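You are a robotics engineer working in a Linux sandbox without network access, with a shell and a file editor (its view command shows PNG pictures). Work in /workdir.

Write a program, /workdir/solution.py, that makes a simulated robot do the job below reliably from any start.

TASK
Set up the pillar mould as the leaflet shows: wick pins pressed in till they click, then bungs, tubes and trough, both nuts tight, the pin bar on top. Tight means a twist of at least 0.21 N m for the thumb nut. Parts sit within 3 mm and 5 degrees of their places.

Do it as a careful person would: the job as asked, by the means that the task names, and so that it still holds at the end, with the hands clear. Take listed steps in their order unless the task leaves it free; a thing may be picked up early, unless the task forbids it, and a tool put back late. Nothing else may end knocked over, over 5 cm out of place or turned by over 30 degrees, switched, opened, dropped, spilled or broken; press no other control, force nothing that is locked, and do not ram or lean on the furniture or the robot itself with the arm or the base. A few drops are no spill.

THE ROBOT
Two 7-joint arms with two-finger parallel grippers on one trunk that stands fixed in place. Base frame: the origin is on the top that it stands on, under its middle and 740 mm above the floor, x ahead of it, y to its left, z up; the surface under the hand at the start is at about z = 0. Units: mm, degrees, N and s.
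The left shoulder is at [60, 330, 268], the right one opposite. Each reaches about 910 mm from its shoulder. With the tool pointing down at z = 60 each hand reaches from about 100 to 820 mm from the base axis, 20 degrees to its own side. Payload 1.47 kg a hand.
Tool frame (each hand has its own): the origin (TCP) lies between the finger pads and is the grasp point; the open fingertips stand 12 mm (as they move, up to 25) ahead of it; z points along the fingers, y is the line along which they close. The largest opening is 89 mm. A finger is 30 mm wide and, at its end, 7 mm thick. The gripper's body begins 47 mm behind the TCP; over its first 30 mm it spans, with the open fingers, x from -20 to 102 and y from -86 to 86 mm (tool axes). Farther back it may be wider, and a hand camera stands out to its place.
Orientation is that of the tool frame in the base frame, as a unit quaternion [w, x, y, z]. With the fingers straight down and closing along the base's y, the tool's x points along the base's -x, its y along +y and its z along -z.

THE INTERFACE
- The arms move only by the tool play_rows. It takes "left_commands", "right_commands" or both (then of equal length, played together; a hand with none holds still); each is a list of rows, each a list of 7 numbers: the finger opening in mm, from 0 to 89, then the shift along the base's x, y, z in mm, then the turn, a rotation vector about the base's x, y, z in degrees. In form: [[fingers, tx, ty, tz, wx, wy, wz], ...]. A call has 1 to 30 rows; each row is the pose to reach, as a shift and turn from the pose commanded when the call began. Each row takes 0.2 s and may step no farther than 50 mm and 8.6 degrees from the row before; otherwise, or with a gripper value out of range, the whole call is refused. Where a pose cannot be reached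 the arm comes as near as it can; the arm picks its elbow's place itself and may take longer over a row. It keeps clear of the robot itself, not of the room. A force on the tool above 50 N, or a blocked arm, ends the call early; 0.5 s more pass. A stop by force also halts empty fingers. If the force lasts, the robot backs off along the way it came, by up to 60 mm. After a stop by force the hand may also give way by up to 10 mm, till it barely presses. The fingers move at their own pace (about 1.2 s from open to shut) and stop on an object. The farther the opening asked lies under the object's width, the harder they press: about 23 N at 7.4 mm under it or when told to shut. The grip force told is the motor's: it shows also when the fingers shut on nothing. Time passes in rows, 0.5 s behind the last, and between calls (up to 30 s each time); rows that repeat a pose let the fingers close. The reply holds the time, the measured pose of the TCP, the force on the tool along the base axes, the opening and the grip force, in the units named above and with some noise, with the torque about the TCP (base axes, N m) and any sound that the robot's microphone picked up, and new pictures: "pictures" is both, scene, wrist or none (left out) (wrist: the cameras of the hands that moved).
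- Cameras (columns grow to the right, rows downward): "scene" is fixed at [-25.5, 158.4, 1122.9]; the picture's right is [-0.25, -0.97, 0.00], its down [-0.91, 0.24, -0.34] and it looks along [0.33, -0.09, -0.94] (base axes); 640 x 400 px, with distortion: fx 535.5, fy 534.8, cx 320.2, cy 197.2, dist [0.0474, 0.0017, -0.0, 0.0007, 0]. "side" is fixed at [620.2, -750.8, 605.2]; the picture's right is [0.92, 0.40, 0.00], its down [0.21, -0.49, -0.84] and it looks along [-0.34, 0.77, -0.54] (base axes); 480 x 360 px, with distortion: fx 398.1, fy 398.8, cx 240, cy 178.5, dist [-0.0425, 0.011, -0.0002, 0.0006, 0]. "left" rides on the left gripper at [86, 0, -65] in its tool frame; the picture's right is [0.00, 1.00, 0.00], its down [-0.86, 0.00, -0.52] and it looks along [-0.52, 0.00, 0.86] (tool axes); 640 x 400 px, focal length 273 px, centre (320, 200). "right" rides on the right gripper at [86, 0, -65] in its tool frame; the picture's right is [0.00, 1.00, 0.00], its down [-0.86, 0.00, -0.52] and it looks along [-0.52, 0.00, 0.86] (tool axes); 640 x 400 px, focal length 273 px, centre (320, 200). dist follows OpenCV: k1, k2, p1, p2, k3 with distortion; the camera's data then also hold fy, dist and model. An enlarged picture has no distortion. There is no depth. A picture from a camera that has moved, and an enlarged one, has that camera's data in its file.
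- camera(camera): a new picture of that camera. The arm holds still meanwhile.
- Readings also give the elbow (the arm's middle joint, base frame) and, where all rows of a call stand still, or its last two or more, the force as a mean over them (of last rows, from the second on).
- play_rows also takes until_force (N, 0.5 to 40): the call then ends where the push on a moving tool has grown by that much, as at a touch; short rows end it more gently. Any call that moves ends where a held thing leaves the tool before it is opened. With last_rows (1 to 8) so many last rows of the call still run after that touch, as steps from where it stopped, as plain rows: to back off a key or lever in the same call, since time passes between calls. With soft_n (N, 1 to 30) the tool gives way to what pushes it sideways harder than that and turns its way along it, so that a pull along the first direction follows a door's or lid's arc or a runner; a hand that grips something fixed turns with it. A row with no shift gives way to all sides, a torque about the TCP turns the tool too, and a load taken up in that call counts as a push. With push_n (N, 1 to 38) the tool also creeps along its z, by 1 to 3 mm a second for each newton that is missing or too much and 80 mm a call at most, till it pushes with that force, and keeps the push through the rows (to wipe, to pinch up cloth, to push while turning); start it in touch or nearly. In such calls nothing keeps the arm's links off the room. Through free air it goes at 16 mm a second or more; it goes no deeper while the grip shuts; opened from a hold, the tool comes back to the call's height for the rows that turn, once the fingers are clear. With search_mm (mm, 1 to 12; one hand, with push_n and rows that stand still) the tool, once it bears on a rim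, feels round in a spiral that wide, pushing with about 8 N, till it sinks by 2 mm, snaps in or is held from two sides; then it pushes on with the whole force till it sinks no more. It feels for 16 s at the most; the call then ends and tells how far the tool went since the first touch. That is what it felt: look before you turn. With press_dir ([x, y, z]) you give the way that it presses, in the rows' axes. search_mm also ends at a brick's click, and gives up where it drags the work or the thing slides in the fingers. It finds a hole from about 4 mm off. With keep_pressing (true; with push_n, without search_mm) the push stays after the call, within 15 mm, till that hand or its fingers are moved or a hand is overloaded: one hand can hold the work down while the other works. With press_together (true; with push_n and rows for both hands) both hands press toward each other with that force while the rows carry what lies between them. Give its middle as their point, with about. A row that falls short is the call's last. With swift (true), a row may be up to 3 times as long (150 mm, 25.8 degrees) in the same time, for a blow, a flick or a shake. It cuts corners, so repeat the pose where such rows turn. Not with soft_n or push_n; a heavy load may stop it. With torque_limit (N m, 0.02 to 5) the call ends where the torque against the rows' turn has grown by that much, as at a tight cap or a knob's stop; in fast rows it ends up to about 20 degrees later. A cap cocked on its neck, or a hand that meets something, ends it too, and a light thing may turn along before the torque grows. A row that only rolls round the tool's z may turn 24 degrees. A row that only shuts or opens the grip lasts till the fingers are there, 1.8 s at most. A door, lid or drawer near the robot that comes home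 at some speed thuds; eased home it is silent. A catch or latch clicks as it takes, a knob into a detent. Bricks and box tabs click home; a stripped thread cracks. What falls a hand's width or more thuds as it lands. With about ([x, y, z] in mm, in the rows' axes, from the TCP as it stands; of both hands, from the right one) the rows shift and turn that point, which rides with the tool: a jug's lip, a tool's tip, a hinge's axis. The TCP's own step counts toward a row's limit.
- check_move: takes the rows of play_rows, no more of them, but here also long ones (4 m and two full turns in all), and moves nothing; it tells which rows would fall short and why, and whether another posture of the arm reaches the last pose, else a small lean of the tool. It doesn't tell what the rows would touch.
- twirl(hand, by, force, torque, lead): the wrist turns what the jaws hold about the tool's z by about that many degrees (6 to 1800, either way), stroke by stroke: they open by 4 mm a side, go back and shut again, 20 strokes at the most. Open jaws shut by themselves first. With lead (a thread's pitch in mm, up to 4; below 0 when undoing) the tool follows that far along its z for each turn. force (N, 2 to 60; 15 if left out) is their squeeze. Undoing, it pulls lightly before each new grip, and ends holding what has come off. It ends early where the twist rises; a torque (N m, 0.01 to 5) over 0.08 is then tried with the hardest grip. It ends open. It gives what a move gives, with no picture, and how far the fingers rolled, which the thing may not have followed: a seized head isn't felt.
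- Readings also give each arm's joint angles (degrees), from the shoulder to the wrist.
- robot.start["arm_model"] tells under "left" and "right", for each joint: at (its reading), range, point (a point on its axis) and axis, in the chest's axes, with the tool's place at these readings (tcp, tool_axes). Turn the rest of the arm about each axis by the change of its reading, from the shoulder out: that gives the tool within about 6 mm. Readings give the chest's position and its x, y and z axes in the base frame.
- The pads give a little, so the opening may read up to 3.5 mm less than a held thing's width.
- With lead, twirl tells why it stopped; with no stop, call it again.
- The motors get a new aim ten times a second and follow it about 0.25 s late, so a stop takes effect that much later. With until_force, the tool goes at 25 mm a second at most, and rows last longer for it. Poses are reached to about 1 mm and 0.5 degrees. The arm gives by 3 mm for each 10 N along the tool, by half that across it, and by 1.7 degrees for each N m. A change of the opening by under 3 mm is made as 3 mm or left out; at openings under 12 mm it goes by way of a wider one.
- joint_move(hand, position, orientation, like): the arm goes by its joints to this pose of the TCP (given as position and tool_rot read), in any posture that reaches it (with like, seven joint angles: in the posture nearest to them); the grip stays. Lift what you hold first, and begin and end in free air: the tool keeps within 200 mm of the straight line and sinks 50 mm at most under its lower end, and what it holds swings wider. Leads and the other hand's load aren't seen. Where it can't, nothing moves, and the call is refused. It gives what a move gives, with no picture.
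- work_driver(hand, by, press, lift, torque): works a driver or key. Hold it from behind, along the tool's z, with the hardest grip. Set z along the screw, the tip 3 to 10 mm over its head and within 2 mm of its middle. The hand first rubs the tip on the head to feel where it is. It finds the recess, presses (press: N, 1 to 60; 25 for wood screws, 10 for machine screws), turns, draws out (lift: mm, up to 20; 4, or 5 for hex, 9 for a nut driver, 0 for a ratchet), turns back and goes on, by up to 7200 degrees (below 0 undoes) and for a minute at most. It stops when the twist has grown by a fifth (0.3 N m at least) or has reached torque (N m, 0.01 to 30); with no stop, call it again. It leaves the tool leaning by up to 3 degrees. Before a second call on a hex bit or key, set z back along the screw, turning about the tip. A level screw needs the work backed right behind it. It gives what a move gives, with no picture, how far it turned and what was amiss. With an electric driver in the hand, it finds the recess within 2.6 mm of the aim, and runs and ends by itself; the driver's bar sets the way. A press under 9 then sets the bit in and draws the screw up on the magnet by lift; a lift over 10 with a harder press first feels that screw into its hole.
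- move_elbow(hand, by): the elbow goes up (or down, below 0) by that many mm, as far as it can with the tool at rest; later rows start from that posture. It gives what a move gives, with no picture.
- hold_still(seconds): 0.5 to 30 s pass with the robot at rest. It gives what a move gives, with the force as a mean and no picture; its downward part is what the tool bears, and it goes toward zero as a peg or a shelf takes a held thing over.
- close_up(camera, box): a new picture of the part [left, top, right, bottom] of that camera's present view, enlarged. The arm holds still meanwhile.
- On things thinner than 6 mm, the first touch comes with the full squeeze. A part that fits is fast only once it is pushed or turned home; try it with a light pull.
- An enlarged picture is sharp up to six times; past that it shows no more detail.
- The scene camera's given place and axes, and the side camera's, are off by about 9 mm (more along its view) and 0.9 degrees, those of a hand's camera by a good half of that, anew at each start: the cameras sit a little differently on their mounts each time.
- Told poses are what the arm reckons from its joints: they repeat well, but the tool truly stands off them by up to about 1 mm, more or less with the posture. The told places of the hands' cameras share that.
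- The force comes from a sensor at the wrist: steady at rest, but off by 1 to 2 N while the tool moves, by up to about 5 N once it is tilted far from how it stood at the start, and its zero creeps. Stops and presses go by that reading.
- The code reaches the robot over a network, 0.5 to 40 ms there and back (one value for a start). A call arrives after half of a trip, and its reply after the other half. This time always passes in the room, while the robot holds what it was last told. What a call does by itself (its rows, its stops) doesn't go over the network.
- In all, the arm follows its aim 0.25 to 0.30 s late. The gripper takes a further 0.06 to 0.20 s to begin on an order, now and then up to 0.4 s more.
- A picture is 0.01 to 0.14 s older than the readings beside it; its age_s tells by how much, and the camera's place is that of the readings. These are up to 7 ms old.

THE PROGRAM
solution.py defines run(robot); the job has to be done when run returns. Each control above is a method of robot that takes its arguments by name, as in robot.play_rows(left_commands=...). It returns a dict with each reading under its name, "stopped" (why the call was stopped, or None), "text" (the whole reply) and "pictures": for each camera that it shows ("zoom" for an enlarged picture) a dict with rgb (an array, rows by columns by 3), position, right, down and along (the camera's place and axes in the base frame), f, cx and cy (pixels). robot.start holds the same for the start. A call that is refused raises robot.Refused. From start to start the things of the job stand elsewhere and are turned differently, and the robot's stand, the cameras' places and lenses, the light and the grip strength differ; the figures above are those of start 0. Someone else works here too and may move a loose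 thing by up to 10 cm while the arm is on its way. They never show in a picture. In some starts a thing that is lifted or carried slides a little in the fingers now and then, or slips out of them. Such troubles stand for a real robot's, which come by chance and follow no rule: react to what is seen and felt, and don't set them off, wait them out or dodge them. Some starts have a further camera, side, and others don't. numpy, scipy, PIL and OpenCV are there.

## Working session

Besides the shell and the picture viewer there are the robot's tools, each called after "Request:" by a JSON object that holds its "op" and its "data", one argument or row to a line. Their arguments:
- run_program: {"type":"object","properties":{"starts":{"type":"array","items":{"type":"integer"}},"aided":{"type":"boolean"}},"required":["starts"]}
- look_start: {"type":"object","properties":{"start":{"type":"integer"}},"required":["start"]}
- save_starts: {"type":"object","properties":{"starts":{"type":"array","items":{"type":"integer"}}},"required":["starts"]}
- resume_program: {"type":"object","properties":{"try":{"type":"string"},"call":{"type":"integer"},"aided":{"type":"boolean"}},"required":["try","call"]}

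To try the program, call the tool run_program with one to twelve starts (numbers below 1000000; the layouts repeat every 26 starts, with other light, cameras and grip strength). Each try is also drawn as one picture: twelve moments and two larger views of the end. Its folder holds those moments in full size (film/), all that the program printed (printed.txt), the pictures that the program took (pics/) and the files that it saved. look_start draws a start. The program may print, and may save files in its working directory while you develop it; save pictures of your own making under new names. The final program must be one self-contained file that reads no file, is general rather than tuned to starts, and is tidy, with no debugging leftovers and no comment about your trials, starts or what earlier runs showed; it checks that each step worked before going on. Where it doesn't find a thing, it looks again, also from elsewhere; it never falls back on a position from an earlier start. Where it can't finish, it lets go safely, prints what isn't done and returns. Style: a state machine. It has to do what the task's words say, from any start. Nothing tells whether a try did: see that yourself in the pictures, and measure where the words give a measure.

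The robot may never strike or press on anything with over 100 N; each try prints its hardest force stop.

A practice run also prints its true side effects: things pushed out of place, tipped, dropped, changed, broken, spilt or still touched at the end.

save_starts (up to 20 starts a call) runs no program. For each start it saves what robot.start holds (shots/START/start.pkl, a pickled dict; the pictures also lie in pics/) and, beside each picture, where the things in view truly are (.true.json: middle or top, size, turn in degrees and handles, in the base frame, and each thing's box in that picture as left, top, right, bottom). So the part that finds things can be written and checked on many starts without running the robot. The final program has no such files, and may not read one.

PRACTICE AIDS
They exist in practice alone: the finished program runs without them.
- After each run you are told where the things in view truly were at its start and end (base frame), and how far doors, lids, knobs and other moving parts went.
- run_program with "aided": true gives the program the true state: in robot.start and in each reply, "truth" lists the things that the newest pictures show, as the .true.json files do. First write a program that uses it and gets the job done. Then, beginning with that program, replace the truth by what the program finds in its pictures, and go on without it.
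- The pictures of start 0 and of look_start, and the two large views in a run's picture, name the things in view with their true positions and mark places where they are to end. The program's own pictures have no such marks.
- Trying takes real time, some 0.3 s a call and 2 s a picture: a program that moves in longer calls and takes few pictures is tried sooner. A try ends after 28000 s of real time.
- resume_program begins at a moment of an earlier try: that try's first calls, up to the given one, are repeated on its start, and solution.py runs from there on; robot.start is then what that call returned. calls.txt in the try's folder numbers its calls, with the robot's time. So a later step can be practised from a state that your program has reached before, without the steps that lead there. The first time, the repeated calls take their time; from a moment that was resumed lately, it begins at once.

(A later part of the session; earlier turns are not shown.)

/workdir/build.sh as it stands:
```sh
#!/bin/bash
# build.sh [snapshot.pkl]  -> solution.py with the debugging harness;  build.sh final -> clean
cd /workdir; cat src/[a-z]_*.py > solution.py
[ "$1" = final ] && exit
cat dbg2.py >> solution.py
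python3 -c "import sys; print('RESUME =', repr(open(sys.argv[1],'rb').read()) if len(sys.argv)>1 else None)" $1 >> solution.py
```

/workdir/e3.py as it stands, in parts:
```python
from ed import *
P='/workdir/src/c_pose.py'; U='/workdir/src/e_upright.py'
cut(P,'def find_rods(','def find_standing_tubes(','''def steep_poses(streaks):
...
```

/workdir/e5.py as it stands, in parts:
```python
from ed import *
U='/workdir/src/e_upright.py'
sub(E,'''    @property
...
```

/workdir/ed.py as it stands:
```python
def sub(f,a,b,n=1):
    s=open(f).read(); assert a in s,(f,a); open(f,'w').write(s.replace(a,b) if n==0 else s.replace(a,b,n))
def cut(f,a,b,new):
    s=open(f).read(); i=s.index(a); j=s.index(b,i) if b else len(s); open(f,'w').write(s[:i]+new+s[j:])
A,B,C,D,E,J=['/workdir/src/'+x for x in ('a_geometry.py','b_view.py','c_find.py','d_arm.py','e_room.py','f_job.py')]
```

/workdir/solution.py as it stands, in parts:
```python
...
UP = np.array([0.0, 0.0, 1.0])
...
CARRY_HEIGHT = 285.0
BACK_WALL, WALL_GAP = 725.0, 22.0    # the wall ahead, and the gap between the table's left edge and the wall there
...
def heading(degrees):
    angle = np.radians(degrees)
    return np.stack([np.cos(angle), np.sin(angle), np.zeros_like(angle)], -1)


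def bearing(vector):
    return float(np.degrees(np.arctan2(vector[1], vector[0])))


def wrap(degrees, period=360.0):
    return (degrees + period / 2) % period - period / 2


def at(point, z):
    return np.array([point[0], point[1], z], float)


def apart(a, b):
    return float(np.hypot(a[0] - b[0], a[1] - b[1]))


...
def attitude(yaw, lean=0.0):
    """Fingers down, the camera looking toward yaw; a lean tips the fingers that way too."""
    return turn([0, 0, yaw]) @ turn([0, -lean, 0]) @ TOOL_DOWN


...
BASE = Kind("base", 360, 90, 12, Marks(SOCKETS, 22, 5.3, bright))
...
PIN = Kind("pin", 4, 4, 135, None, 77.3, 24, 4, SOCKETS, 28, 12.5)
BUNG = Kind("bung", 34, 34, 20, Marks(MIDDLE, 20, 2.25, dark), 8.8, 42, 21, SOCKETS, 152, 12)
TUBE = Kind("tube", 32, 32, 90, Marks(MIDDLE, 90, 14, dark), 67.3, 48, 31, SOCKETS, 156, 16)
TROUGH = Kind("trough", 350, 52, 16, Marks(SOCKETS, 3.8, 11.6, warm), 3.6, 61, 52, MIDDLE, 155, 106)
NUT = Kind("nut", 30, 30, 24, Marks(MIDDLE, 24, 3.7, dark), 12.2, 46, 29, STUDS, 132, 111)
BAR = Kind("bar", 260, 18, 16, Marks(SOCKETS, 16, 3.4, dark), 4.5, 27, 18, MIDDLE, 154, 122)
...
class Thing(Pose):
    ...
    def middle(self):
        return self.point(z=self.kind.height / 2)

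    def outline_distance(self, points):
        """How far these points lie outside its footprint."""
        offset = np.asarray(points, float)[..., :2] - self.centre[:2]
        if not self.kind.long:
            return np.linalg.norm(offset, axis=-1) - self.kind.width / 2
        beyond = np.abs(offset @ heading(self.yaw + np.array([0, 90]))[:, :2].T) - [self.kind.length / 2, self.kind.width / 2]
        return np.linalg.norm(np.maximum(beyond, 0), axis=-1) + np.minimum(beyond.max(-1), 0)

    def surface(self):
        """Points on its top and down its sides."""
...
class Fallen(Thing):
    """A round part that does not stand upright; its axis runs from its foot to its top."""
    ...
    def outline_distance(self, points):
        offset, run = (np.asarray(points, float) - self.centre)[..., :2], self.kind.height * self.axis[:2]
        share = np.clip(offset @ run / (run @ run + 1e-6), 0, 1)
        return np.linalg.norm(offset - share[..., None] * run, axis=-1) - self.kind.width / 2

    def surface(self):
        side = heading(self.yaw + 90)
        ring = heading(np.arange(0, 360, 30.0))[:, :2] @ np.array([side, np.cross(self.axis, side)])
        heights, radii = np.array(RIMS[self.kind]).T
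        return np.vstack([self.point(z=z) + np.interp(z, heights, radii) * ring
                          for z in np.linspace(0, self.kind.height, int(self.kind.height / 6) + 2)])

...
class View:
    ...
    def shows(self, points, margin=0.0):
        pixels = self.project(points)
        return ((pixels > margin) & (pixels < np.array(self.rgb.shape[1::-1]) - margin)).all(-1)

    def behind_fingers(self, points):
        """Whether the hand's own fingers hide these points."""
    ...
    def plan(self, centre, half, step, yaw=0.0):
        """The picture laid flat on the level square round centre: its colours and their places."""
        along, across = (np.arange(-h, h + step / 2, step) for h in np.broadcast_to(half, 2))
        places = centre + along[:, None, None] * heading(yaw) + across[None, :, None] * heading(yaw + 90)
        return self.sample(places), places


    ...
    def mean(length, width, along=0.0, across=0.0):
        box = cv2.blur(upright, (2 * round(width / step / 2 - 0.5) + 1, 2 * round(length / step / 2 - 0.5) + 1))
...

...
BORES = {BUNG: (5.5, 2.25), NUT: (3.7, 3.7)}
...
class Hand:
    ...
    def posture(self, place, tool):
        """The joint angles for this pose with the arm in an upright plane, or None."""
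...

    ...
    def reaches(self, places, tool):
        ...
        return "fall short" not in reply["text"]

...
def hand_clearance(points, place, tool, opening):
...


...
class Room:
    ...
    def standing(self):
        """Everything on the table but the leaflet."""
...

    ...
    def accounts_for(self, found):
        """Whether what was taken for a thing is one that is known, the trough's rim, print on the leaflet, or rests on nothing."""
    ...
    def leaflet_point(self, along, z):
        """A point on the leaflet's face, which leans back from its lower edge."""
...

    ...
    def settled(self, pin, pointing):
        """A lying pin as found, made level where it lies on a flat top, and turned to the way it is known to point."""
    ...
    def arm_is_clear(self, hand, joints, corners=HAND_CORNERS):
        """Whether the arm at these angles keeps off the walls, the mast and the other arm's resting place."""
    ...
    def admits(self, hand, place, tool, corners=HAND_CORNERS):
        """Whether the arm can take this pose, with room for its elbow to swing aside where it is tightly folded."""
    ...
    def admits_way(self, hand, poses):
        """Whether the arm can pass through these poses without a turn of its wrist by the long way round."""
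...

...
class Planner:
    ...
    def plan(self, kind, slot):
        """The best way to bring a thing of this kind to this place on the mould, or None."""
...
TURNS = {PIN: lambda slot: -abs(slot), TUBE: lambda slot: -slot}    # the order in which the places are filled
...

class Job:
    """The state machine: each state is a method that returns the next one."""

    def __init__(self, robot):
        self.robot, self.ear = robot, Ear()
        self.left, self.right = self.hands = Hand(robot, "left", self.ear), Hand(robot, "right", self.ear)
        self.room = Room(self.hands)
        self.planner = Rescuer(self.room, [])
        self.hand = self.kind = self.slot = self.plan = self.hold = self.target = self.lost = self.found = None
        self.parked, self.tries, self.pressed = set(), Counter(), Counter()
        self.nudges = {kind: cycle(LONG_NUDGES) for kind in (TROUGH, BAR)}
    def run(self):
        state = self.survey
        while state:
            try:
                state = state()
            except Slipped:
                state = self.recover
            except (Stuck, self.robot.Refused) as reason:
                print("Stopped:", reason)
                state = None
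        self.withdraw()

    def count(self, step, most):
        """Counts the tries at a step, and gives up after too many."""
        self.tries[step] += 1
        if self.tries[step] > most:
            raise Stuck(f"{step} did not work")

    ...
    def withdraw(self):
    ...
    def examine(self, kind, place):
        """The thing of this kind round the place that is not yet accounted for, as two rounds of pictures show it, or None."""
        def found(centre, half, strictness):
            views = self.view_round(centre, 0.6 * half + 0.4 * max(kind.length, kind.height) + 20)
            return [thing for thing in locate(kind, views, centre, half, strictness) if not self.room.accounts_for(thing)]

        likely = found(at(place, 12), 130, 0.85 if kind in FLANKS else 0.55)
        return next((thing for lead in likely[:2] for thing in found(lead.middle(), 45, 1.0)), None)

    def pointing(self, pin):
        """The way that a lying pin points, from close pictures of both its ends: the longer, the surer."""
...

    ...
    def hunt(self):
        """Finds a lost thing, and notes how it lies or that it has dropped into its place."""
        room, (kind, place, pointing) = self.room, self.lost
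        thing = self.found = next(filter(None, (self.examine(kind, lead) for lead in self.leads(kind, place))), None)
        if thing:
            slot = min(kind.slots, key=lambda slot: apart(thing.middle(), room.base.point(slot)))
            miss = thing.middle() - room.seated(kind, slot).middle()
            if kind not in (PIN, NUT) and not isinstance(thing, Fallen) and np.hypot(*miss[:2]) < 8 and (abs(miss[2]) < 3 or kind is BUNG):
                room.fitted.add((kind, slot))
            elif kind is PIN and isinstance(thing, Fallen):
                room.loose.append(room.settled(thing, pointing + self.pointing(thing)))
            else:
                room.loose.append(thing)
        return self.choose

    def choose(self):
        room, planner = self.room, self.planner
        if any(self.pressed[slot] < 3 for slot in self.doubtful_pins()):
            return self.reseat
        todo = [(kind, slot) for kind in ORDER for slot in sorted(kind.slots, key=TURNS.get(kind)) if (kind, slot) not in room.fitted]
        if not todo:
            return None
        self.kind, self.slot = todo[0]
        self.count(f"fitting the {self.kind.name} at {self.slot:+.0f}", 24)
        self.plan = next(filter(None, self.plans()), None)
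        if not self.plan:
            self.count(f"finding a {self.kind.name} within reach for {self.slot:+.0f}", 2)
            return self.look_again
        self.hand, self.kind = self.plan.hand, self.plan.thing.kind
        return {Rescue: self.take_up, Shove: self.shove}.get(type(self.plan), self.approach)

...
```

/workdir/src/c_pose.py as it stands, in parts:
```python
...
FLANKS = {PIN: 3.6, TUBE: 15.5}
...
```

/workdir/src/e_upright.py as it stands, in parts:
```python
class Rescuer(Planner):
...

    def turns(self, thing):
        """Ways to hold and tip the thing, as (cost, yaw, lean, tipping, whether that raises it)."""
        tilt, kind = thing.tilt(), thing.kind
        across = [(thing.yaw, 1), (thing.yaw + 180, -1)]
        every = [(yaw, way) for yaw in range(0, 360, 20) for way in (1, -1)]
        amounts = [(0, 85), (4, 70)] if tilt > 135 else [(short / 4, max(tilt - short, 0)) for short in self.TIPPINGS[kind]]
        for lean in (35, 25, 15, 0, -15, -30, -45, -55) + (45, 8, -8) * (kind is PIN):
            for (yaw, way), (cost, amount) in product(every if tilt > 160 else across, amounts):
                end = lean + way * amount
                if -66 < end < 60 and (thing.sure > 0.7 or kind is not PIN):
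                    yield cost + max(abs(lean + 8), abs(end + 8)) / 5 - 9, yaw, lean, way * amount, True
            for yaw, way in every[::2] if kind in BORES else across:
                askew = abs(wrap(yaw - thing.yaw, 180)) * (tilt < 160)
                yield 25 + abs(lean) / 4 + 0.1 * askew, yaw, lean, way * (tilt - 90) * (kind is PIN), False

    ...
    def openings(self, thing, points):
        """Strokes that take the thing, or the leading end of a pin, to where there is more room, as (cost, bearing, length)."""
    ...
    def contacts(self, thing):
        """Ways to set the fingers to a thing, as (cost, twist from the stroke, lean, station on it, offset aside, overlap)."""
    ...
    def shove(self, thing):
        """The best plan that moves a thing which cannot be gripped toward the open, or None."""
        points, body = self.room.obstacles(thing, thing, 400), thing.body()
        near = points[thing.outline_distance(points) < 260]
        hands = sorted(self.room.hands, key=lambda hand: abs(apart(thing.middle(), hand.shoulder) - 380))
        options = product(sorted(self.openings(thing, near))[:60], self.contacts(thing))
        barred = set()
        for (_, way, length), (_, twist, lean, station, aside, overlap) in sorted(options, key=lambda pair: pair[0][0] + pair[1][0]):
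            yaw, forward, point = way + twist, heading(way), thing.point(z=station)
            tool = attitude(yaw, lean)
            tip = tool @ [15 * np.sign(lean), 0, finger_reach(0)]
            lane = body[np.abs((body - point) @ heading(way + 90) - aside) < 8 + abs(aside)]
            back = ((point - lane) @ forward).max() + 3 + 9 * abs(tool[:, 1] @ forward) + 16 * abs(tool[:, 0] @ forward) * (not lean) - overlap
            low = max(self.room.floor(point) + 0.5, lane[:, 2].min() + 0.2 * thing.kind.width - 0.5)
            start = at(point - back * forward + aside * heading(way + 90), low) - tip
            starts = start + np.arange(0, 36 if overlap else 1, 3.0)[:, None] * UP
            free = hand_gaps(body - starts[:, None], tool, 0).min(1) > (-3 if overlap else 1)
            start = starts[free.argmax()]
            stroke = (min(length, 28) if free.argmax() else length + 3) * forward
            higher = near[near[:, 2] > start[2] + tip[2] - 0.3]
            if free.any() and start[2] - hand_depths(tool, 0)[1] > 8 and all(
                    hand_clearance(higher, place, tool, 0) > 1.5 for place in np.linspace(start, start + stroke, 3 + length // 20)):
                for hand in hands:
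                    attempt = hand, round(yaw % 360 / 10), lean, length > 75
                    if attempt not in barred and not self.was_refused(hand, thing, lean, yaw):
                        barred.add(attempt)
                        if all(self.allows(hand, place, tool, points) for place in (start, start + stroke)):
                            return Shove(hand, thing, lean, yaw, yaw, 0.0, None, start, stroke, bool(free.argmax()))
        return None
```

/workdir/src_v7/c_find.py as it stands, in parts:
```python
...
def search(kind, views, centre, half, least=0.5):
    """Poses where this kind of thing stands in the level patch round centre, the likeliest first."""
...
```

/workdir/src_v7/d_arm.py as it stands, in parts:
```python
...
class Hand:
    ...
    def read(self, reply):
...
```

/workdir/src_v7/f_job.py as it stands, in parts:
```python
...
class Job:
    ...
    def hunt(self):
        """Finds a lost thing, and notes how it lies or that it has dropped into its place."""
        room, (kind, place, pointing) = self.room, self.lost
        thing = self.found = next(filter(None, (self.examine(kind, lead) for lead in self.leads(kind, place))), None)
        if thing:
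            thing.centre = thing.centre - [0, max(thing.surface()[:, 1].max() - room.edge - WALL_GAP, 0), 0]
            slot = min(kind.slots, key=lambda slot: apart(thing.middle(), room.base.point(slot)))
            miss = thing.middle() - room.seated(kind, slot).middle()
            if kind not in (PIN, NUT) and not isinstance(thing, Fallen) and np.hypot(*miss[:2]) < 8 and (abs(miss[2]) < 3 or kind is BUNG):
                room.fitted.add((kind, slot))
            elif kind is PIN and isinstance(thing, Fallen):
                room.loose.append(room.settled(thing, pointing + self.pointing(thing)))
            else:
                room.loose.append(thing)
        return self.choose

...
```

```bash
cd /workdir; for d in runs/05[3-8]_start*; do [ -f $d/spy.txt ] && echo "$d calls $(grep -c '^[0-9]' $d/spy.txt) plans $(grep -c '# PLAN' $d/spy.txt) locates $(grep -c 'locate' $d/spy.txt) $(grep -o 'END real.*' $d/spy.txt) slips $(grep -c slipped $d/printed.txt) | $(grep -E 'set up|Not done|Stopped' $d/printed.txt | tr '\n' ' ' | cut -c1-90)"; done
```

```text
runs/053_start81 calls 314 plans 5 locates 6  slips 0 | 
runs/054_start104 calls 698 plans 24 locates 2 END real 2916 slips 0 | The mould is set up. 
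runs/054_start105 calls 717 plans 21 locates 8 END real 3911 slips 1 | Stopped: finding a tube within reach for -100 did not work Not done: tube at -100, trough 
runs/054_start106 calls 675 plans 25 locates 0 END real 2851 slips 0 | The mould is set up. 
runs/054_start108 calls 1417 plans 22 locates 61 END real 3500 slips 3 | Stopped: finding a bung within reach for +100 did not work Not done: bung at +100, tube at
runs/054_start109 calls 844 plans 26 locates 6 END real 3213 slips 0 | The mould is set up. 
runs/054_start110 calls 1649 plans 19 locates 88 END real 5085 slips 1 | Stopped: harness time cap Not done: pin at +50, bung at -100, bung at -50, bung at +0, bun
runs/054_start113 calls 975 plans 34 locates 6 END real 3338 slips 1 | The mould is set up. 
runs/054_start115 calls 829 plans 23 locates 13 END real 2328 slips 3 | Stopped: finding a bung within reach for +50 did not work Not done: bung at +50, bung at +
runs/054_start117 calls 1501 plans 42 locates 30 END real 4935 slips 4 | Stopped: harness time cap Not done: bar at +0 
runs/054_start119 calls 1262 plans 37 locates 23 END real 4219 slips 5 | The mould is set up. 
runs/054_start122 calls 793 plans 26 locates 4 END real 3066 slips 0 | The mould is set up. 
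runs/054_start124 calls 1470 plans 52 locates 38 END real 4536 slips 4 | Stopped: harness time cap Not done: bar at +0 
runs/056_start115 calls 7 plans 0 locates 0 END real 57 slips 0 | 
runs/057_start124 calls 132 plans 3 locates 4 END real 327 slips 1 | 
runs/058_start131 calls 692 plans 25 locates 0 END real 2781 slips 1 | The mould is set up. 
runs/058_start134 calls 884 plans 28 locates 8 END real 3413 slips 2 | The mould is set up. 
runs/058_start137 calls 678 plans 26 locates 0 END real 2633 slips 0 | The mould is set up. 
runs/058_start138 calls 1505 plans 44 locates 14 END real 4240 slips 3 | Stopped: fitting the tube at -100 did not work Not done: tube at -100, trough at +0, nut a
runs/058_start141 calls 1036 plans 36 locates 16 END real 3579 slips 3 | The mould is set up. 
runs/058_start142 calls 576 plans 12 locates 7 END real 1452 slips 2 | Stopped: finding a bung within reach for +100 did not work Not done: bung at +100, tube at
runs/058_start145 calls 941 plans 9 locates 57 END real 3146 slips 1 | Stopped: finding a pin within reach for +0 did not work Not done: pin at +0, bung at -100,
runs/058_start146 calls 781 plans 28 locates 2 END real 2909 slips 1 | The mould is set up. 
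runs/058_start149 calls 684 plans 25 locates 0 END real 2785 slips 0 | The mould is set up. 
runs/058_start151 calls 736 plans 26 locates 6 END real 2952 slips 0 | The mould is set up. 
runs/058_start153 calls 1586 plans 46 locates 69 END real 4726 slips 2 | Stopped: harness time cap Not done: tube at -100, tube at -50, trough at +0, nut at -160, 
runs/058_start155 calls 854 plans 34 locates 2 END real 3141 slips 0 | The mould is set up. 
```

```bash
cd /workdir; cat > t65.py <<'E'
import glob,re,numpy as np
for D in sorted(glob.glob('runs/0[3-5]*_start*')):
    try: L=open(D+'/spy.txt').read().split('\n')
    except: continue
    kind=None; prev=None
    for i,l in enumerate(L):
        if '# PLAN' in l: kind=l.split()[2]; ptype=l.split()[-5]
        m=re.match(r'(\d+) (\w+) (\w).* t([\d.]+) (\[[^\]]*\])',l)
        if m and 'left the tool' in l and 'inject' not in L[i+1]:
            p=eval(m.group(5)); f=None
            for k in L[i:]:
                if '# PLAN' in k: break
                g=re.search(r'NOTE locate \w+ \[[^\]]*\] (-?\d+),(-?\d+),(-?\d+)/(\d+)',k)
                if g: f=list(map(int,g.groups())); break
            print(D[5:],kind,m.group(2)[:5],[round(x) for x in prev[1]],'->',[round(x) for x in p],'dt %.1f'%(float(m.group(4))-prev[0]),f, round(np.hypot(f[0]-p[0],f[1]-p[1])) if f else '')
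        if m and m.group(2)!='hold_s': prev=(float(m.group(4)),eval(m.group(5)))
E
python3 t65.py | sort -k2,2 -s | cut -c1-130 | tail -80
```

```text
049_start71 bung play_ [499, 260, 285] -> [429, 68, 285] dt 1.6 [450, 91, 10, 0] 31
049_start71 bung play_ [310, -512, 64] -> [310, -512, 165] dt 1.0 [313, -513, 10, 179] 3
051_start102 bung joint [290, 562, 285] -> [388, 323, 285] dt 1.7 [482, 26, 13, 110] 312
051_start102 bung joint [515, -265, 284] -> [353, 197, 287] dt 1.9 [408, 234, 10, 0] 67
051_start86 bung play_ [291, -62, 285] -> [292, -62, 190] dt 5.5 [292, -62, 32, 0] 1
051_start92 bung joint [444, 469, 284] -> [451, 286, 284] dt 1.5 [457, 297, 9, 175] 12
051_start92 bung play_ [526, -230, 137] -> [526, -230, 58] dt 3.5 [540, -205, 10, 0] 29
051_start92 bung play_ [168, 275, 66] -> [201, 218, 188] dt 1.4 [98, 116, 15, 108] 146
051_start92 bung play_ [128, -57, 286] -> [157, -67, 285] dt 1.1 [192, -57, 15, 108] 36
054_start108 bung play_ [451, 40, 64] -> [452, 41, 285] dt 2.3 [381, 137, 10, 0] 119
054_start108 bung play_ [429, 254, 285] -> [429, 254, 249] dt 2.8 None 
054_start115 bung play_ [330, -49, 189] -> [330, -49, 285] dt 1.2 [396, 46, 14, 112] 116
054_start115 bung joint [229, 101, 285] -> [353, 206, 298] dt 2.6 [152, 339, 15, 103] 241
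054_start119 bung play_ [315, 331, 84] -> [315, 331, 81] dt 1.2 [316, 332, 10, 0] 1
058_start141 bung play_ [398, 280, 35] -> [398, 280, 64] dt 1.3 [398, 281, 10, 0] 1
058_start141 bung joint [270, 153, 285] -> [179, 87, 283] dt 1.9 [271, 38, 14, 111] 104
058_start142 bung play_ [448, 436, 64] -> [448, 436, 193] dt 1.4 [316, 637, 13, 17] 241
058_start146 bung play_ [328, 431, 161] -> [291, 453, 91] dt 3.7 [289, 455, 10, 0] 2
038_start32 nut play_ [88, -22, 67] -> [141, -22, 266] dt 1.6 None 
046_start54 nut play_ [384, -211, 284] -> [385, -211, 251] dt 2.9 None 
048_start39 nut play_ [276, -301, 286] -> [336, -292, 285] dt 1.1 [336, -291, 12, 0] 1
049_start72 nut play_ [205, -411, 68] -> [252, -398, 249] dt 1.4 [240, -387, 15, 91] 16
054_start119 nut joint [300, -501, 285] -> [416, -340, 297] dt 1.5 [324, -502, 13, 179] 187
031_start47 pin joint [313, 469, 275] -> [335, -86, 276] dt 2.8 None 
036_start28 pin joint [314, 428, 285] -> [382, 223, 288] dt 1.6 None 
036_start41 pin joint [166, 40, 285] -> [260, -21, 281] dt 1.9 None 
038_start32 pin play_ [281, 584, 108] -> [281, 584, 180] dt 2.0 None 
038_start47 pin joint [318, 233, 285] -> [335, 17, 285] dt 3.3 None 
038_start47 pin play_ [333, 120, 285] -> [333, 120, 261] dt 2.3 None 
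040_start59 pin joint [318, 160, 286] -> [443, 25, 371] dt 2.3 [464, 50, 11, 98] 32
041_start64 pin play_ [323, 286, 28] -> [324, 286, 31] dt 2.2 [367, 254, 6, 92] 53
041_start64 pin play_ [331, 281, 28] -> [332, 281, 31] dt 1.9 [374, 254, 5, 92] 50
041_start64 pin play_ [339, 295, 25] -> [341, 295, 28] dt 2.2 [376, 253, 4, 89] 55
041_start64 pin play_ [377, 257, 25] -> [378, 257, 28] dt 2.2 [385, 252, 4, 90] 9
043_start0 pin play_ [221, 399, 54] -> [221, 399, 72] dt 0.9 None 
043_start0 pin play_ [216, 389, 56] -> [216, 388, 55] dt 1.9 None 
045_start59 pin play_ [317, 156, 28] -> [317, 156, 55] dt 1.3 [302, 116, 2, 90] 42
049_start70 pin play_ [479, 172, 27] -> [478, 172, 51] dt 1.0 [474, 233, 2, 90] 61
051_start88 pin play_ [204, 28, 41] -> [205, 29, 71] dt 1.2 [200, 18, 14, 91] 12
051_start88 pin play_ [216, 10, 39] -> [217, 10, 69] dt 1.0 [213, 10, 14, 90] 4
051_start88 pin play_ [210, 20, 41] -> [209, 20, 71] dt 1.3 [204, 9, 14, 91] 12
051_start90 pin joint [352, 362, 286] -> [388, 266, 282] dt 1.9 [399, 223, 2, 90] 44
051_start97 pin play_ [329, -85, 190] -> [330, -85, 172] dt 1.1 None 
053_start81 pin play_ [332, 359, 181] -> [336, 361, 182] dt 1.0 None 
054_start108 pin play_ [184, 208, 109] -> [184, 209, 182] dt 2.3 None 
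054_start115 pin joint [345, 354, 286] -> [329, 0, 286] dt 2.7 None 
054_start117 pin joint [325, 454, 285] -> [325, 200, 285] dt 2.5 None 
054_start117 pin joint [370, 217, 306] -> [344, 172, 281] dt 3.0 [412, 182, 10, 96] 69
054_start117 pin play_ [463, 179, 25] -> [462, 179, 53] dt 1.4 [410, 183, 10, 96] 52
054_start117 pin play_ [231, 113, 41] -> [230, 114, 71] dt 1.4 [220, 118, 19, 90] 11
058_start131 pin play_ [156, 225, 109] -> [155, 225, 181] dt 2.2 None 
058_start134 pin joint [348, 189, 275] -> [360, 205, 291] dt 1.6 [414, 165, 3, 90] 67
058_start142 pin joint [352, 362, 286] -> [377, 192, 287] dt 1.5 [385, 224, 3, 90] 33
038_start39 trough play_ [229, 81, 284] -> [219, 95, 285] dt 1.0 None 
038_start41 trough play_ [225, -142, 56] -> [224, -143, 72] dt 0.5 None 
038_start51 trough play_ [135, 44, 56] -> [135, 43, 285] dt 1.8 None 
048_start39 trough play_ [219, 95, 285] -> [219, 95, 157] dt 5.5 [216, 98, 8, 0] 5
054_start113 trough play_ [121, -88, 56] -> [120, -89, 275] dt 1.6 [78, -91, 8, 0] 43
054_start124 trough play_ [229, 22, 56] -> [230, 22, 170] dt 1.2 [227, 25, 8, 0] 4
038_start28 tube play_ [336, -72, 92] -> [336, -72, 129] dt 1.2 None 
038_start28 tube play_ [505, -118, 92] -> [505, -118, 129] dt 1.6 None 
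038_start28 tube play_ [378, -146, 129] -> [377, -146, 144] dt 0.6 None 
038_start41 tube joint [338, -374, 286] -> [341, -232, 285] dt 1.7 None 
049_start71 tube play_ [417, -518, 129] -> [418, -518, 285] dt 1.6 [381, -472, 19, 91] 59
049_start72 tube play_ [134, -61, 129] -> [135, -61, 285] dt 1.4 [130, -61, 45, 0] 5
049_start72 tube play_ [146, -71, 285] -> [146, -70, 234] dt 2.5 [134, -60, 45, 0] 15
051_start86 tube play_ [304, -384, 92] -> [304, -384, 129] dt 1.3 [305, -386, 45, 0] 3
051_start86 tube play_ [257, -216, 285] -> [261, -218, 269] dt 1.1 [323, -284, 16, 90] 90
054_start105 tube play_ [409, -354, 92] -> [409, -354, 130] dt 1.4 [406, -357, 45, 0] 4
054_start119 tube play_ [365, -416, 129] -> [365, -416, 265] dt 1.3 [352, -445, 16, 90] 31
054_start119 tube play_ [197, -372, 92] -> [197, -372, 129] dt 1.4 [198, -371, 45, 0] 1
054_start119 tube play_ [307, -370, 92] -> [307, -370, 129] dt 1.3 [306, -369, 45, 0] 1
054_start124 tube play_ [134, -60, 129] -> [134, -60, 285] dt 1.2 [107, -149, 49, 0] 93
054_start124 tube play_ [132, -85, 129] -> [132, -84, 152] dt 0.7 [129, -217, 45, 0] 133
058_start134 tube play_ [269, -413, 284] -> [302, -394, 161] dt 5.7 [331, -335, 18, 90] 66
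058_start138 tube play_ [254, -250, 129] -> [254, -249, 148] dt 0.7 [252, -248, 45, 0] 2
058_start138 tube joint [345, -279, 285] -> [314, -196, 282] dt 3.8 [367, -230, 18, 91] 63
058_start141 tube play_ [241, -149, 285] -> [262, -128, 285] dt 0.9 [254, -135, 45, 0] 11
058_start153 tube play_ [492, -272, 92] -> [493, -272, 129] dt 1.4 [493, -271, 45, 0] 1
058_start153 tube joint [336, -382, 285] -> [398, -239, 301] dt 1.5 [326, -411, 45, 0] 186
```

```bash
cd /workdir; ls runs/054_start108 | grep -v "pkl$"; grep -v "^ *$" runs/054_start108/printed.txt | cut -c1-600 | tail -12; ./brief.sh 054_start108 | tail -12 | cut -c1-420
```

```text
calls.txt
film
film.png
miss.txt
pics
printed.txt
solution.py
spy.txt
The pin slipped out of the fingers.
The bung slipped out of the fingers.
The bung slipped out of the fingers.
Stopped: finding a bung within reach for +100 did not work
Not done: bung at +100, tube at -100, tube at -50, tube at +0, tube at +50, tube at +100, trough at +0, nut at -160, nut at +160, bar at +0
462: pin -50 r (311 -137) RELAY {locate pin [499, 502, 506] 122,110,33/90} {pt 510 -1.0} {pt 511 0.8} {pt 514 -0.9} {pt 515 1.0} {pt 519 -1.0} {pt 520 0.6}
520: pin -50 r (64 146) lean-45 nomark@539 nomark@540 nomark@540 T125.2 ppp SNAP@545
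548: pin 50 l (158 171) lean-30 REFUSED@565 T116.4 ppp SNAP@577
580: bung -100 r (452 42) THUD, THUD@596 LEFT@596 {locate bung [613, 616, 619] 381,137,10/0 456,102,10/0 428,88,10/176}
619: bung -100 l (428 88) lean35 RELAY T39.7 {locate bung [650, 653, 656] 431,221,11/176}
656: bung -100 l (430 220) lean35 RELAY REFUSED@667 THUD, THUD@672 LEFT@672 {locate bung [720, 723, 728] NONE} {locate bung [] NONE} {locate bung [] NONE} {locate bung [796, 799, 803] NONE} {locate bung [807, 810, 813] NONE} {locate bung [816, 819, 822] NONE}
822: bung -100 r (455 102) THUD@845 nomark@847 {locate bung [861, 864, 867] 337,-194,34/0}
867: bung -50 l (380 138)
895: bung 0 l (406 408)
921: bung 50 l (190 334) lean-30 RELAY nomark@934 T35.7
947: bung 50 l (312 333) [approach->choose]
953: bung 50 l (318 333) THUD@976 {locate bung [1054, 1057, 1060] NONE} {locate bung [1087, 1091, 1094] NONE} {locate bung [1121, 1125, 1131] NONE} {locate bung [1134, 1137, 1140] NONE} {locate bung [1143, 1146, 1150] NONE} {locate bung [1156, 1160, 1164] NONE} {locate bung [] NONE} {locate bung [] NONE} {locate bung [1168, 1172, 1176] NONE} {locate bung [1180, 1183, 1186] NONE} {locate bung [1189, 1194, 1197] NONE} 
```

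```bash
cd /workdir; cat > e6.py <<'E'
from ed import *
sub(J,'''            thing.centre = thing.centre - [0, max(thing.surface()[:, 1].max() - room.edge - WALL_GAP, 0), 0]
''','''            to_wall = room.edge + WALL_GAP - thing.surface()[:, 1].max()
            thing.centre = thing.centre + [0, min(to_wall, 0), 0]
''')
sub(J,'''                room.loose.append(room.settled(thing, pointing + self.pointing(thing)))
''','''                room.loose.append(room.settled(thing, pointing + self.pointing(thing)))
            elif kind in BORES and not isinstance(thing, Fallen) and to_wall < 12:    # too near the wall for the usual grip
                room.loose.append(Fallen(thing.centre, 90.0, kind, UP))
''')
sub(J,'''        likely = found(at(place, 12), 130''','''        self.count("looking for lost parts", 48)
        likely = found(at(place, 12), 130''')
sub(J,'''at {self.slot:+.0f}", 24)''','''at {self.slot:+.0f}", 18)''')
cut(J,'''        state = self.survey
''','''    def count(''','''        state = self.survey
        try:
            while state:
                try:
                    state = state()
                except Slipped:
                    state = self.recover
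        except (Stuck, self.robot.Refused) as reason:
            print("Stopped:", reason)
        finally:
            self.withdraw()

''')
E
python3 e6.py; ./build.sh final; python3 -m pyflakes solution.py 2>&1 | head; awk 'length>130{print FILENAME":"FNR": "length}' src/*.py | wc -l; awk 'length>130{print FILENAME":"FNR":"$0}' src/*.py; python3 - <<'E'
import re,ast
s=open('/workdir/solution.py').read(); t=ast.parse(s)
names=set()
for n in ast.walk(t):
    if isinstance(n,(ast.FunctionDef,ast.ClassDef)): names.add(n.name)
    if isinstance(n,ast.Name) and isinstance(n.ctx,ast.Store): names.add(n.id)
    if isinstance(n,ast.Attribute) and isinstance(n.ctx,ast.Store): names.add(n.attr)
    if isinstance(n,ast.alias): names.add(n.asname or n.name)
    if isinstance(n,ast.arg): names.add(n.arg)
print([n for n in names if len(re.findall(r'\b'+re.escape(n)+r'\b',s))<2])
E
```

```text
python3.13: No module named pyflakes
49
src/b_view.py:48:        return cv2.remap(self.rgb if layer is None else layer, pixels[..., 0], pixels[..., 1], cv2.INTER_LINEAR, borderMode=cv2.BORDER_REPLICATE)
src/c_find.py:73:        return np.roll(box[..., 0] / (0.3 + 0.7 * np.maximum(box[..., 1], 0.45)), (-round(along / step), -round(across / step)), (0, 1))
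src/c_pose.py:103:        lanes = np.array([tints(view.sample(line + radius * (share * across + np.sqrt(1 - share ** 2) * face))) for share in (-0.4, 0, 0.4)])
src/c_pose.py:160:        return [Thing(pose.centre, pose.yaw, kind) for z in (0, kind.seat) for pose in search(kind, views, at(centre, z), half, 0.4)]
src/c_pose.py:165:        if score > strictness * (0.56 if kind in FLANKS else 0.67) and all(apart(middle, other.middle()) > 15 for other in things):
src/c_pose.py:179:    middle = max(range(18, len(across) - 18), key=lambda lane: min(edges[lane - 9:lane - 4].max(), edges[lane + 5:lane + 10].max())
src/c_pose.py:188:    if not view.shows(strip).all() or view.behind_fingers(end) or parallel[24:64].mean() < 0.45 or parallel[112:138].mean() > 0.25:
src/e_room.py:83:        return [thing for thing in (self.base, self.block, *mould, *(self.seated(*part) for part in self.fitted), *self.loose) if thing]
src/e_room.py:90:        """Whether what was taken for a thing is one that is known, the trough's rim, print on the leaflet, or rests on nothing."""
src/e_room.py:93:        printed = middle[2] > 10 and abs(offset @ heading(self.leaflet.yaw)) < 230 and -20 < offset @ heading(self.leaflet.yaw + 90) < 12
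src/e_room.py:95:            other.kind is TROUGH and other.outline_distance(middle) < 20 and abs(wrap(other.yaw - found.yaw, 180)) < 12 for other in others)
src/e_room.py:97:        borne = under[:, 2].min() < 7 or any(((other.outline_distance(under) < 14) & (under[:, 2] < other.surface()[:, 2].max() + 7)).any()
src/e_room.py:110:        tops = [other.point(z=other.kind.height)[2] for other in self.standing() if other.kind.long and other.outline_distance(place) < 0]
src/e_room.py:132:        points += [np.c_[thing.centre[0] + along, np.full(len(z), self.edge + WALL_GAP), z], np.c_[np.full(len(z), BACK_WALL), thing.centre[1] + along, z]]
src/e_room.py:133:        points.append(self.leaflet_point(*(grid.reshape(-1, 1) for grid in np.meshgrid(np.linspace(-220, 220, 45), np.linspace(0, 235, 24)))))
src/e_room.py:145:                and np.linalg.norm(line - mast(line[:, 2]), axis=1).min() > 105 and np.hypot(*(line - other)[:, :2].T).min() > 245)
src/e_room.py:150:        balls = np.vstack([np.linspace(points[5], points[3], 6), points[5] + np.outer([-50, 50], axes[5]), place - 250 * tool[:, 2]])
src/e_room.py:164:        return all(self.admits(hand, *pose) for pose in poses) and np.abs(np.diff([hand.posture(*pose)[6] for pose in poses])).max() < 90
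src/e_room.py:172:        return all(way is not None and self.arm_is_clear(hand, way) for way in (*np.linspace(hand.joints, goal, 10)[1:-1], *leaning))
src/e_room.py:183:                    and all(self.admits(hand, place + share * shift, tool) for share in (1, 0.7, 0.5, 0.3)[:1 + 3 * np.any(shift)])):
src/e_room.py:264:                free = min(hand_clearance(points, grip, tool, thing.kind.opening), column_clearance(grip, tool, thing.kind.opening) - 60)
src/e_room.py:340:                    and all(apart(spot.centre, other) > spacing for other in given) and spot.outline_distance(points).min() > margin
src/e_upright.py:5:    STATIONS = {PIN: (105, 118, 90, 67, 40, 25, 12), BUNG: (3,), TUBE: (62, 45, 75, 25), NUT: (18,)}    # where along it a part is gripped
src/e_upright.py:6:    SINKS = {PIN: (12, 8, 5), BUNG: (13, 8, 3, -1.5), TUBE: (13, 8, 3, -2), NUT: (12, 8, 2, -2)}    # how far the fingertips go under that
src/e_upright.py:7:    TIPPINGS = {PIN: (0,), BUNG: (12, 28), TUBE: (0,), NUT: (0, 10)}                            # how far from upright it may be left
src/e_upright.py:68:        return Fallen(spin @ (plan.thing.centre - plan.grip), bearing(spin @ plan.thing.axis), plan.thing.kind, spin @ plan.thing.axis)
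src/e_upright.py:79:            poses = poses_between(at(plan.grip, height), attitude(plan.yaw, plan.lean), at(plan.drop, height), attitude(plan.end_yaw, plan.end_lean), 13)
src/e_upright.py:81:            if (all(hand_clearance(points, place, tool, plan.opening) > self.FAIR and column_clearance(place, tool, plan.opening) > 80 for place, tool in poses)
src/e_upright.py:83:                    and self.room.admits_way(plan.hand, poses) and all(self.room.wrist_is_clear(plan.hand, *pose, points) for pose in poses)):
src/e_upright.py:110:                    and hand_clearance(points, drop + 2 * UP, tool, plan.opening) > 0 and self.allows(plan.hand, drop, tool, points)):
src/e_upright.py:181:                    rooms = [(part.outline_distance(shifted) - 0.15 * np.minimum(beside[:, 2], 150)).min(initial=45) for part in (thing, front)]
src/e_upright.py:201:        for (_, way, length), (_, twist, lean, station, aside, overlap) in sorted(options, key=lambda pair: pair[0][0] + pair[1][0]):
src/e_upright.py:206:            back = ((point - lane) @ forward).max() + 3 + 9 * abs(tool[:, 1] @ forward) + 16 * abs(tool[:, 0] @ forward) * (not lean) - overlap
src/e_upright.py:215:                    hand_clearance(higher, place, tool, 0) > 1.5 for place in np.linspace(start, start + stroke, 3 + length // 20)):
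src/f_job.py:12:PRESSES = ((7, 0, 0), (12, 0, 0), (15, 0, 0), (16, 0, -2), (16, 0, 2), (18, 0, 4), (18, 0, -4), (20, 0, -6), (20, 0, 0), (20, 0, 6),
src/f_job.py:15:FEEDS = {PIN: (10, 3), BUNG: (132, 2), TUBE: (12, 6), TROUGH: (101, 4), NUT: (112, 3), BAR: (118, 2.5)}    # lowest foot, and force
src/f_job.py:176:            room.leaflet = next((pose for pose in search(LEAFLET, views, behind.centre, (65, 110)) if abs(pose.yaw - 90) < 15), behind)
src/f_job.py:191:        others = [other for other in self.room.standing() if other is not known_as and (kind is not BLOCK or other.kind not in (PIN, BLOCK))]
src/f_job.py:193:                if all(other.outline_distance(pose.centre) > 6 or other.point(z=other.kind.height)[2] < pose.centre[2] + 6 for other in others)]
src/f_job.py:238:            moved = [Pose(pose.centre, base.yaw + wrap(pose.yaw - base.yaw, 180)) for pose in search(BASE, [view], base.centre, 115, 0.3)[:1]]
src/f_job.py:251:        yield from sorted((pose.centre for pose in poses if not self.room.accounts_for(Thing(pose.centre, pose.yaw, kind))), key=lambda lead: apart(lead, place))
src/f_job.py:262:            return sorted(things, key=lambda thing: sum(np.linalg.norm(thing.middle() - other) < 10 for other in self.doubted) // 2)
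src/f_job.py:316:            if kind not in (PIN, NUT) and not isinstance(thing, Fallen) and np.hypot(*miss[:2]) < 8 and (abs(miss[2]) < 3 or kind is BUNG):
src/f_job.py:330:        todo = [(kind, slot) for kind in ORDER for slot in sorted(kind.slots, key=TURNS.get(kind)) if (kind, slot) not in room.fitted]
src/f_job.py:349:        yield from (planner.shove(thing) for thing in self.room.loose if thing.kind is self.kind is not PIN and not isinstance(thing, Fallen))
src/f_job.py:399:        """Tips the bar, which lies on its side, over by its top edge; where there is no room for that, first takes it elsewhere."""
src/f_job.py:451:        known = min((other for other in self.room.loose if other.kind is thing.kind), key=lambda other: apart(other.middle(), thing.middle()))
src/f_job.py:474:        if not (plan.height and hand.reaches([at(plan.drop, plan.height)], tool) and hand.move(at(plan.drop, plan.height), tool, 20)):
src/f_job.py:490:        if not (self.travel(hand, at(plan.start, CARRY_HEIGHT), tool) and hand.reaches([plan.start, plan.start + plan.stroke], tool)):
[]
```

```bash
cd /workdir; cp solution.py before.py; cat > e7.py <<'E'
from ed import *
P='/workdir/src/c_pose.py'; U='/workdir/src/e_upright.py'
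def br(f,head,tail,indent):
    sub(f,head+' '+tail,head+'\n'+' '*indent+tail)
br(B,'pixels[..., 0], pixels[..., 1],','cv2.INTER_LINEAR, borderMode',25)
br(C,'np.maximum(box[..., 1], 0.45)),','(-round(along / step)',23)
br(P,'np.sqrt(1 - share ** 2) * face)))','for share in (-0.4',26)
br(P,'pose.yaw, kind) for z in (0, kind.seat)','for pose in search(',16)
sub(P,'''        if score > strictness * (0.56 if kind in FLANKS else 0.67) and all(apart(middle, other.middle()) > 15 for other in things):
''','''        if (score > strictness * (0.56 if kind in FLANKS else 0.67)
                and all(apart(middle, other.middle()) > 15 for other in things)):
''')
br(P,'range(18, len(across) - 18),','key=lambda lane',17)
sub(P,'''    if not view.shows(strip).all() or view.behind_fingers(end) or parallel[24:64].mean() < 0.45 or parallel[112:138].mean() > 0.25:
''','''    if (not view.shows(strip).all() or view.behind_fingers(end)
            or parallel[24:64].mean() < 0.45 or parallel[112:138].mean() > 0.25):
''')
br(E,'for part in self.fitted), *self.loose)','if thing]',16)
sub(E,'''Whether what was taken for a thing is one that is known, the trough's rim, print on the leaflet, or rests on nothing.''',"Whether a find is a thing that is known, the trough's rim or print on the leaflet, or rests on nothing.")
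sub(E,'''        printed = middle[2] > 10 and abs(offset @ heading(self.leaflet.yaw)) < 230 and -20 < offset @ heading(self.leaflet.yaw + 90) < 12
''','''        printed = (middle[2] > 10 and abs(offset @ heading(self.leaflet.yaw)) < 230
                   and -20 < offset @ heading(self.leaflet.yaw + 90) < 12)
''')
br(E,'abs(wrap(other.yaw - found.yaw, 180)) < 12','for other in others)',12)
sub(E,'''any(((other.outline_distance(under) < 14) & (under[:, 2] < other.surface()[:, 2].max() + 7)).any()
                                             for other in others)''','''any(
            ((other.outline_distance(under) < 14) & (under[:, 2] < other.surface()[:, 2].max() + 7)).any() for other in others)''')
br(E,'[2] for other in self.standing()','if other.kind.long and other.outline_distance(place) < 0]',16)
br(E,'self.edge + WALL_GAP), z],','np.c_[np.full(len(z), BACK_WALL)',19)
sub(E,'''        points.append(self.leaflet_point(*(grid.reshape(-1, 1) for grid in np.meshgrid(np.linspace(-220, 220, 45), np.linspace(0, 235, 24)))))
''','''        points.append(self.leaflet_point(*(
            grid.reshape(-1, 1) for grid in np.meshgrid(np.linspace(-220, 220, 45), np.linspace(0, 235, 24)))))
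''')
br(E,'axis=1).min() > 105','and np.hypot(',16)
br(E,'np.outer([-50, 50], axes[5]),','place - 250',27)
sub(E,'''        return all(self.admits(hand, *pose) for pose in poses) and np.abs(np.diff([hand.posture(*pose)[6] for pose in poses])).max() < 90
''','''        return (all(self.admits(hand, *pose) for pose in poses)
                and np.abs(np.diff([hand.posture(*pose)[6] for pose in poses])).max() < 90)
''')
br(E,'way is not None and self.arm_is_clear(hand, way)','for way in',19)
br(E,'self.admits(hand, place + share * shift, tool)','for share in',28)
br(E,'hand_clearance(points, grip, tool, thing.kind.opening),','column_clearance',27)
br(E,'> spacing for other in given)','and spot.outline_distance(points)',20)
cut(U,'    STATIONS = {','\n    def turns(','''    # where along it a part is gripped, how far the fingertips go under that, and how far from upright it may be left
    STATIONS = {PIN: (105, 118, 90, 67, 40, 25, 12), BUNG: (3,), TUBE: (62, 45, 75, 25), NUT: (18,)}
    SINKS = {PIN: (12, 8, 5), BUNG: (13, 8, 3, -1.5), TUBE: (13, 8, 3, -2), NUT: (12, 8, 2, -2)}
    TIPPINGS = {PIN: (0,), BUNG: (12, 28), TUBE: (0,), NUT: (0, 10)}
''')
br(U,'bearing(spin @ plan.thing.axis),','plan.thing.kind',22)
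br(U,'attitude(plan.yaw, plan.lean),','at(plan.drop, height)',34)
br(U,'hand_clearance(points, place, tool, plan.opening) > self.FAIR','and column_clearance',20)
br(U,'and self.room.admits_way(plan.hand, poses)','and all(',20)
br(U,'drop + 2 * UP, tool, plan.opening) > 0','and self.allows',20)
br(U,'.min(initial=45)','for part in',29)
sub(U,'''        options = product(sorted(self.openings(thing, near))[:60], self.contacts(thing))
        barred = set()
        for (_, way, length), (_, twist, lean, station, aside, overlap) in sorted(options, key=lambda pair: pair[0][0] + pair[1][0]):
''','''        options = product(sorted(self.openings(thing, near))[:60], self.contacts(thing))
        options, barred = sorted(options, key=lambda pair: pair[0][0] + pair[1][0]), set()
        for (_, way, length), (_, twist, lean, station, aside, overlap) in options:
''')
sub(U,'''            back = ((point - lane) @ forward).max() + 3 + 9 * abs(tool[:, 1] @ forward) + 16 * abs(tool[:, 0] @ forward) * (not lean) - overlap
''','''            back = (((point - lane) @ forward).max() + 3 + 9 * abs(tool[:, 1] @ forward)
                    + 16 * abs(tool[:, 0] @ forward) * (not lean) - overlap)
''')
br(U,'hand_clearance(higher, place, tool, 0) > 1.5','for place in',20)
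cut(J,'PRESSES = (','TURNS =','''# each press on a pin: its force, and how far the pin is rocked about the hand's two level axes
PRESSES = ((7, 0, 0), (12, 0, 0), (15, 0, 0), (16, 0, -2), (16, 0, 2), (18, 0, 4), (18, 0, -4),
           (20, 0, -6), (20, 0, 0), (20, 0, 6), (22, 2, 0), (22, -2, 0))
''')
cut(J,'FEEDS = {','\n\nclass Job','''# how low a part's foot is fed and with what force, and under what height of its foot it is on
FEEDS = {PIN: (10, 3), BUNG: (132, 2), TUBE: (12, 6), TROUGH: (101, 4), NUT: (112, 3), BAR: (118, 2.5)}
THROUGH = {BUNG: 135.5, TUBE: 19, TROUGH: 109, NUT: 122, BAR: 125}
''')
br(J,'behind.centre, (65, 110))','if abs(pose.yaw - 90)',33)
br(J,'others = [other for other in self.room.standing()','if other is not known_as and (kind',18)
br(J,'[2] < pose.centre[2] + 6','for other in others)]',23)
br(J,'wrap(pose.yaw - base.yaw, 180))','for pose in search(BASE',21)
sub(J,'''        yield from sorted((pose.centre for pose in poses if not self.room.accounts_for(Thing(pose.centre, pose.yaw, kind))), key=lambda lead: apart(lead, place))
''','''        unknown = (pose.centre for pose in poses if not self.room.accounts_for(Thing(pose.centre, pose.yaw, kind)))
        yield from sorted(unknown, key=lambda lead: apart(lead, place))
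''')
sub(J,'''            return sorted(things, key=lambda thing: sum(np.linalg.norm(thing.middle() - other) < 10 for other in self.doubted) // 2)
''','''            return sorted(things, key=lambda thing: sum(
                np.linalg.norm(thing.middle() - other) < 10 for other in self.doubted) // 2)
''')
sub(J,'''            if kind not in (PIN, NUT) and not isinstance(thing, Fallen) and np.hypot(*miss[:2]) < 8 and (abs(miss[2]) < 3 or kind is BUNG):
''','''            if (kind not in (PIN, NUT) and not isinstance(thing, Fallen)
                    and np.hypot(*miss[:2]) < 8 and (abs(miss[2]) < 3 or kind is BUNG)):
''')
br(J,'sorted(kind.slots, key=TURNS.get(kind))','if (kind, slot) not in room.fitted]',16)
br(J,'(planner.shove(thing) for thing in self.room.loose','if thing.kind is self.kind',20)
sub(J,'Tips the bar, which lies on its side, over by its top edge; where there is no room for that, first takes it elsewhere.','Tips the bar, which lies on its side, over by its top edge; where room is short, first takes it elsewhere.')
br(J,'if other.kind is thing.kind),','key=lambda other',20)
sub(J,'hand.reaches([at(plan.drop, plan.height)], tool) and hand.move','hand.reaches([at(plan.drop, plan.height)], tool)\n                and hand.move')
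br(J,'at(plan.start, CARRY_HEIGHT), tool)','and hand.reaches([plan.start',16)
E
python3 e7.py && ./build.sh final; awk 'length>130{print FILENAME":"FNR":"$0}' src/*.py; cat > cmpast.py <<'E'
import ast,difflib,sys
def u(f): return ast.unparse(ast.parse(open(f).read())).split('\n')
for l in difflib.unified_diff(u('before.py'),u('solution.py'),lineterm='',n=0):
    if not l.startswith('@@'): print(l[:200])
E
python3 cmpast.py; grep -n -B3 -A1 "^# -----" solution.py | grep -v "^--" | cut -c1-80 | head -50
```

```text
--- 
+++ 
-        """Whether what was taken for a thing is one that is known, the trough's rim, print on the leaflet, or rests on nothing."""
+        """Whether a find is a thing that is known, the trough's rim or print on the leaflet, or rests on nothing."""
-        barred = set()
-        for (_, way, length), (_, twist, lean, station, aside, overlap) in sorted(options, key=lambda pair: pair[0][0] + pair[1][0]):
+        options, barred = (sorted(options, key=lambda pair: pair[0][0] + pair[1][0]), set())
+        for (_, way, length), (_, twist, lean, station, aside, overlap) in options:
-        yield from sorted((pose.centre for pose in poses if not self.room.accounts_for(Thing(pose.centre, pose.yaw, kind))), key=lambda lead: apart(lead, place))
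+        unknown = (pose.centre for pose in poses if not self.room.accounts_for(Thing(pose.centre, pose.yaw, kind)))
+        yield from sorted(unknown, key=lambda lead: apart(lead, place))
-        """Tips the bar, which lies on its side, over by its top edge; where there is no room for that, first takes it elsewhere."""
+        """Tips the bar, which lies on its side, over by its top edge; where room is short, first takes it elsewhere."""
27-BACK_WALL, WALL_GAP = 725.0, 22.0    # the wall ahead, and the gap between th
28-
29-
30:# ---------------------------------------------------------------- geometry
31-
96-        return self.centre + along * heading(self.yaw) + across * heading(sel
97-
98-
99:# ---------------------------------------------------------------- the parts
100-
222-    body = surface
223-
224-
225:# ---------------------------------------------------------------- pictures
226-
375-    return fit.x[:6], Pose(at(fit.x[6:8], 0), fit.x[8]), float(np.percentile
376-
377-
378:# ---------------------------------------------------------------- finding t
379-
488-
489-
490-
491:# ---------------------------------------------------------------- things th
492-
682-            or parallel[24:64].mean() < 0.45 or parallel[112:138].mean() > 0
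683-        return 0.0
684-    return float(np.clip((np.convolve(tapering, np.ones(14) / 14, "same")[52
685:# ---------------------------------------------------------------- the arms
686-
876-        return view
877-
878-
879:# ---------------------------------------------------------------- the room 
880-
1519-                        if all(self.allows(hand, place, tool, points) for p
1520-                            return Shove(hand, thing, lean, yaw, yaw, 0.0, 
1521-        return None
1522:# ---------------------------------------------------------------- the job
1523-
```

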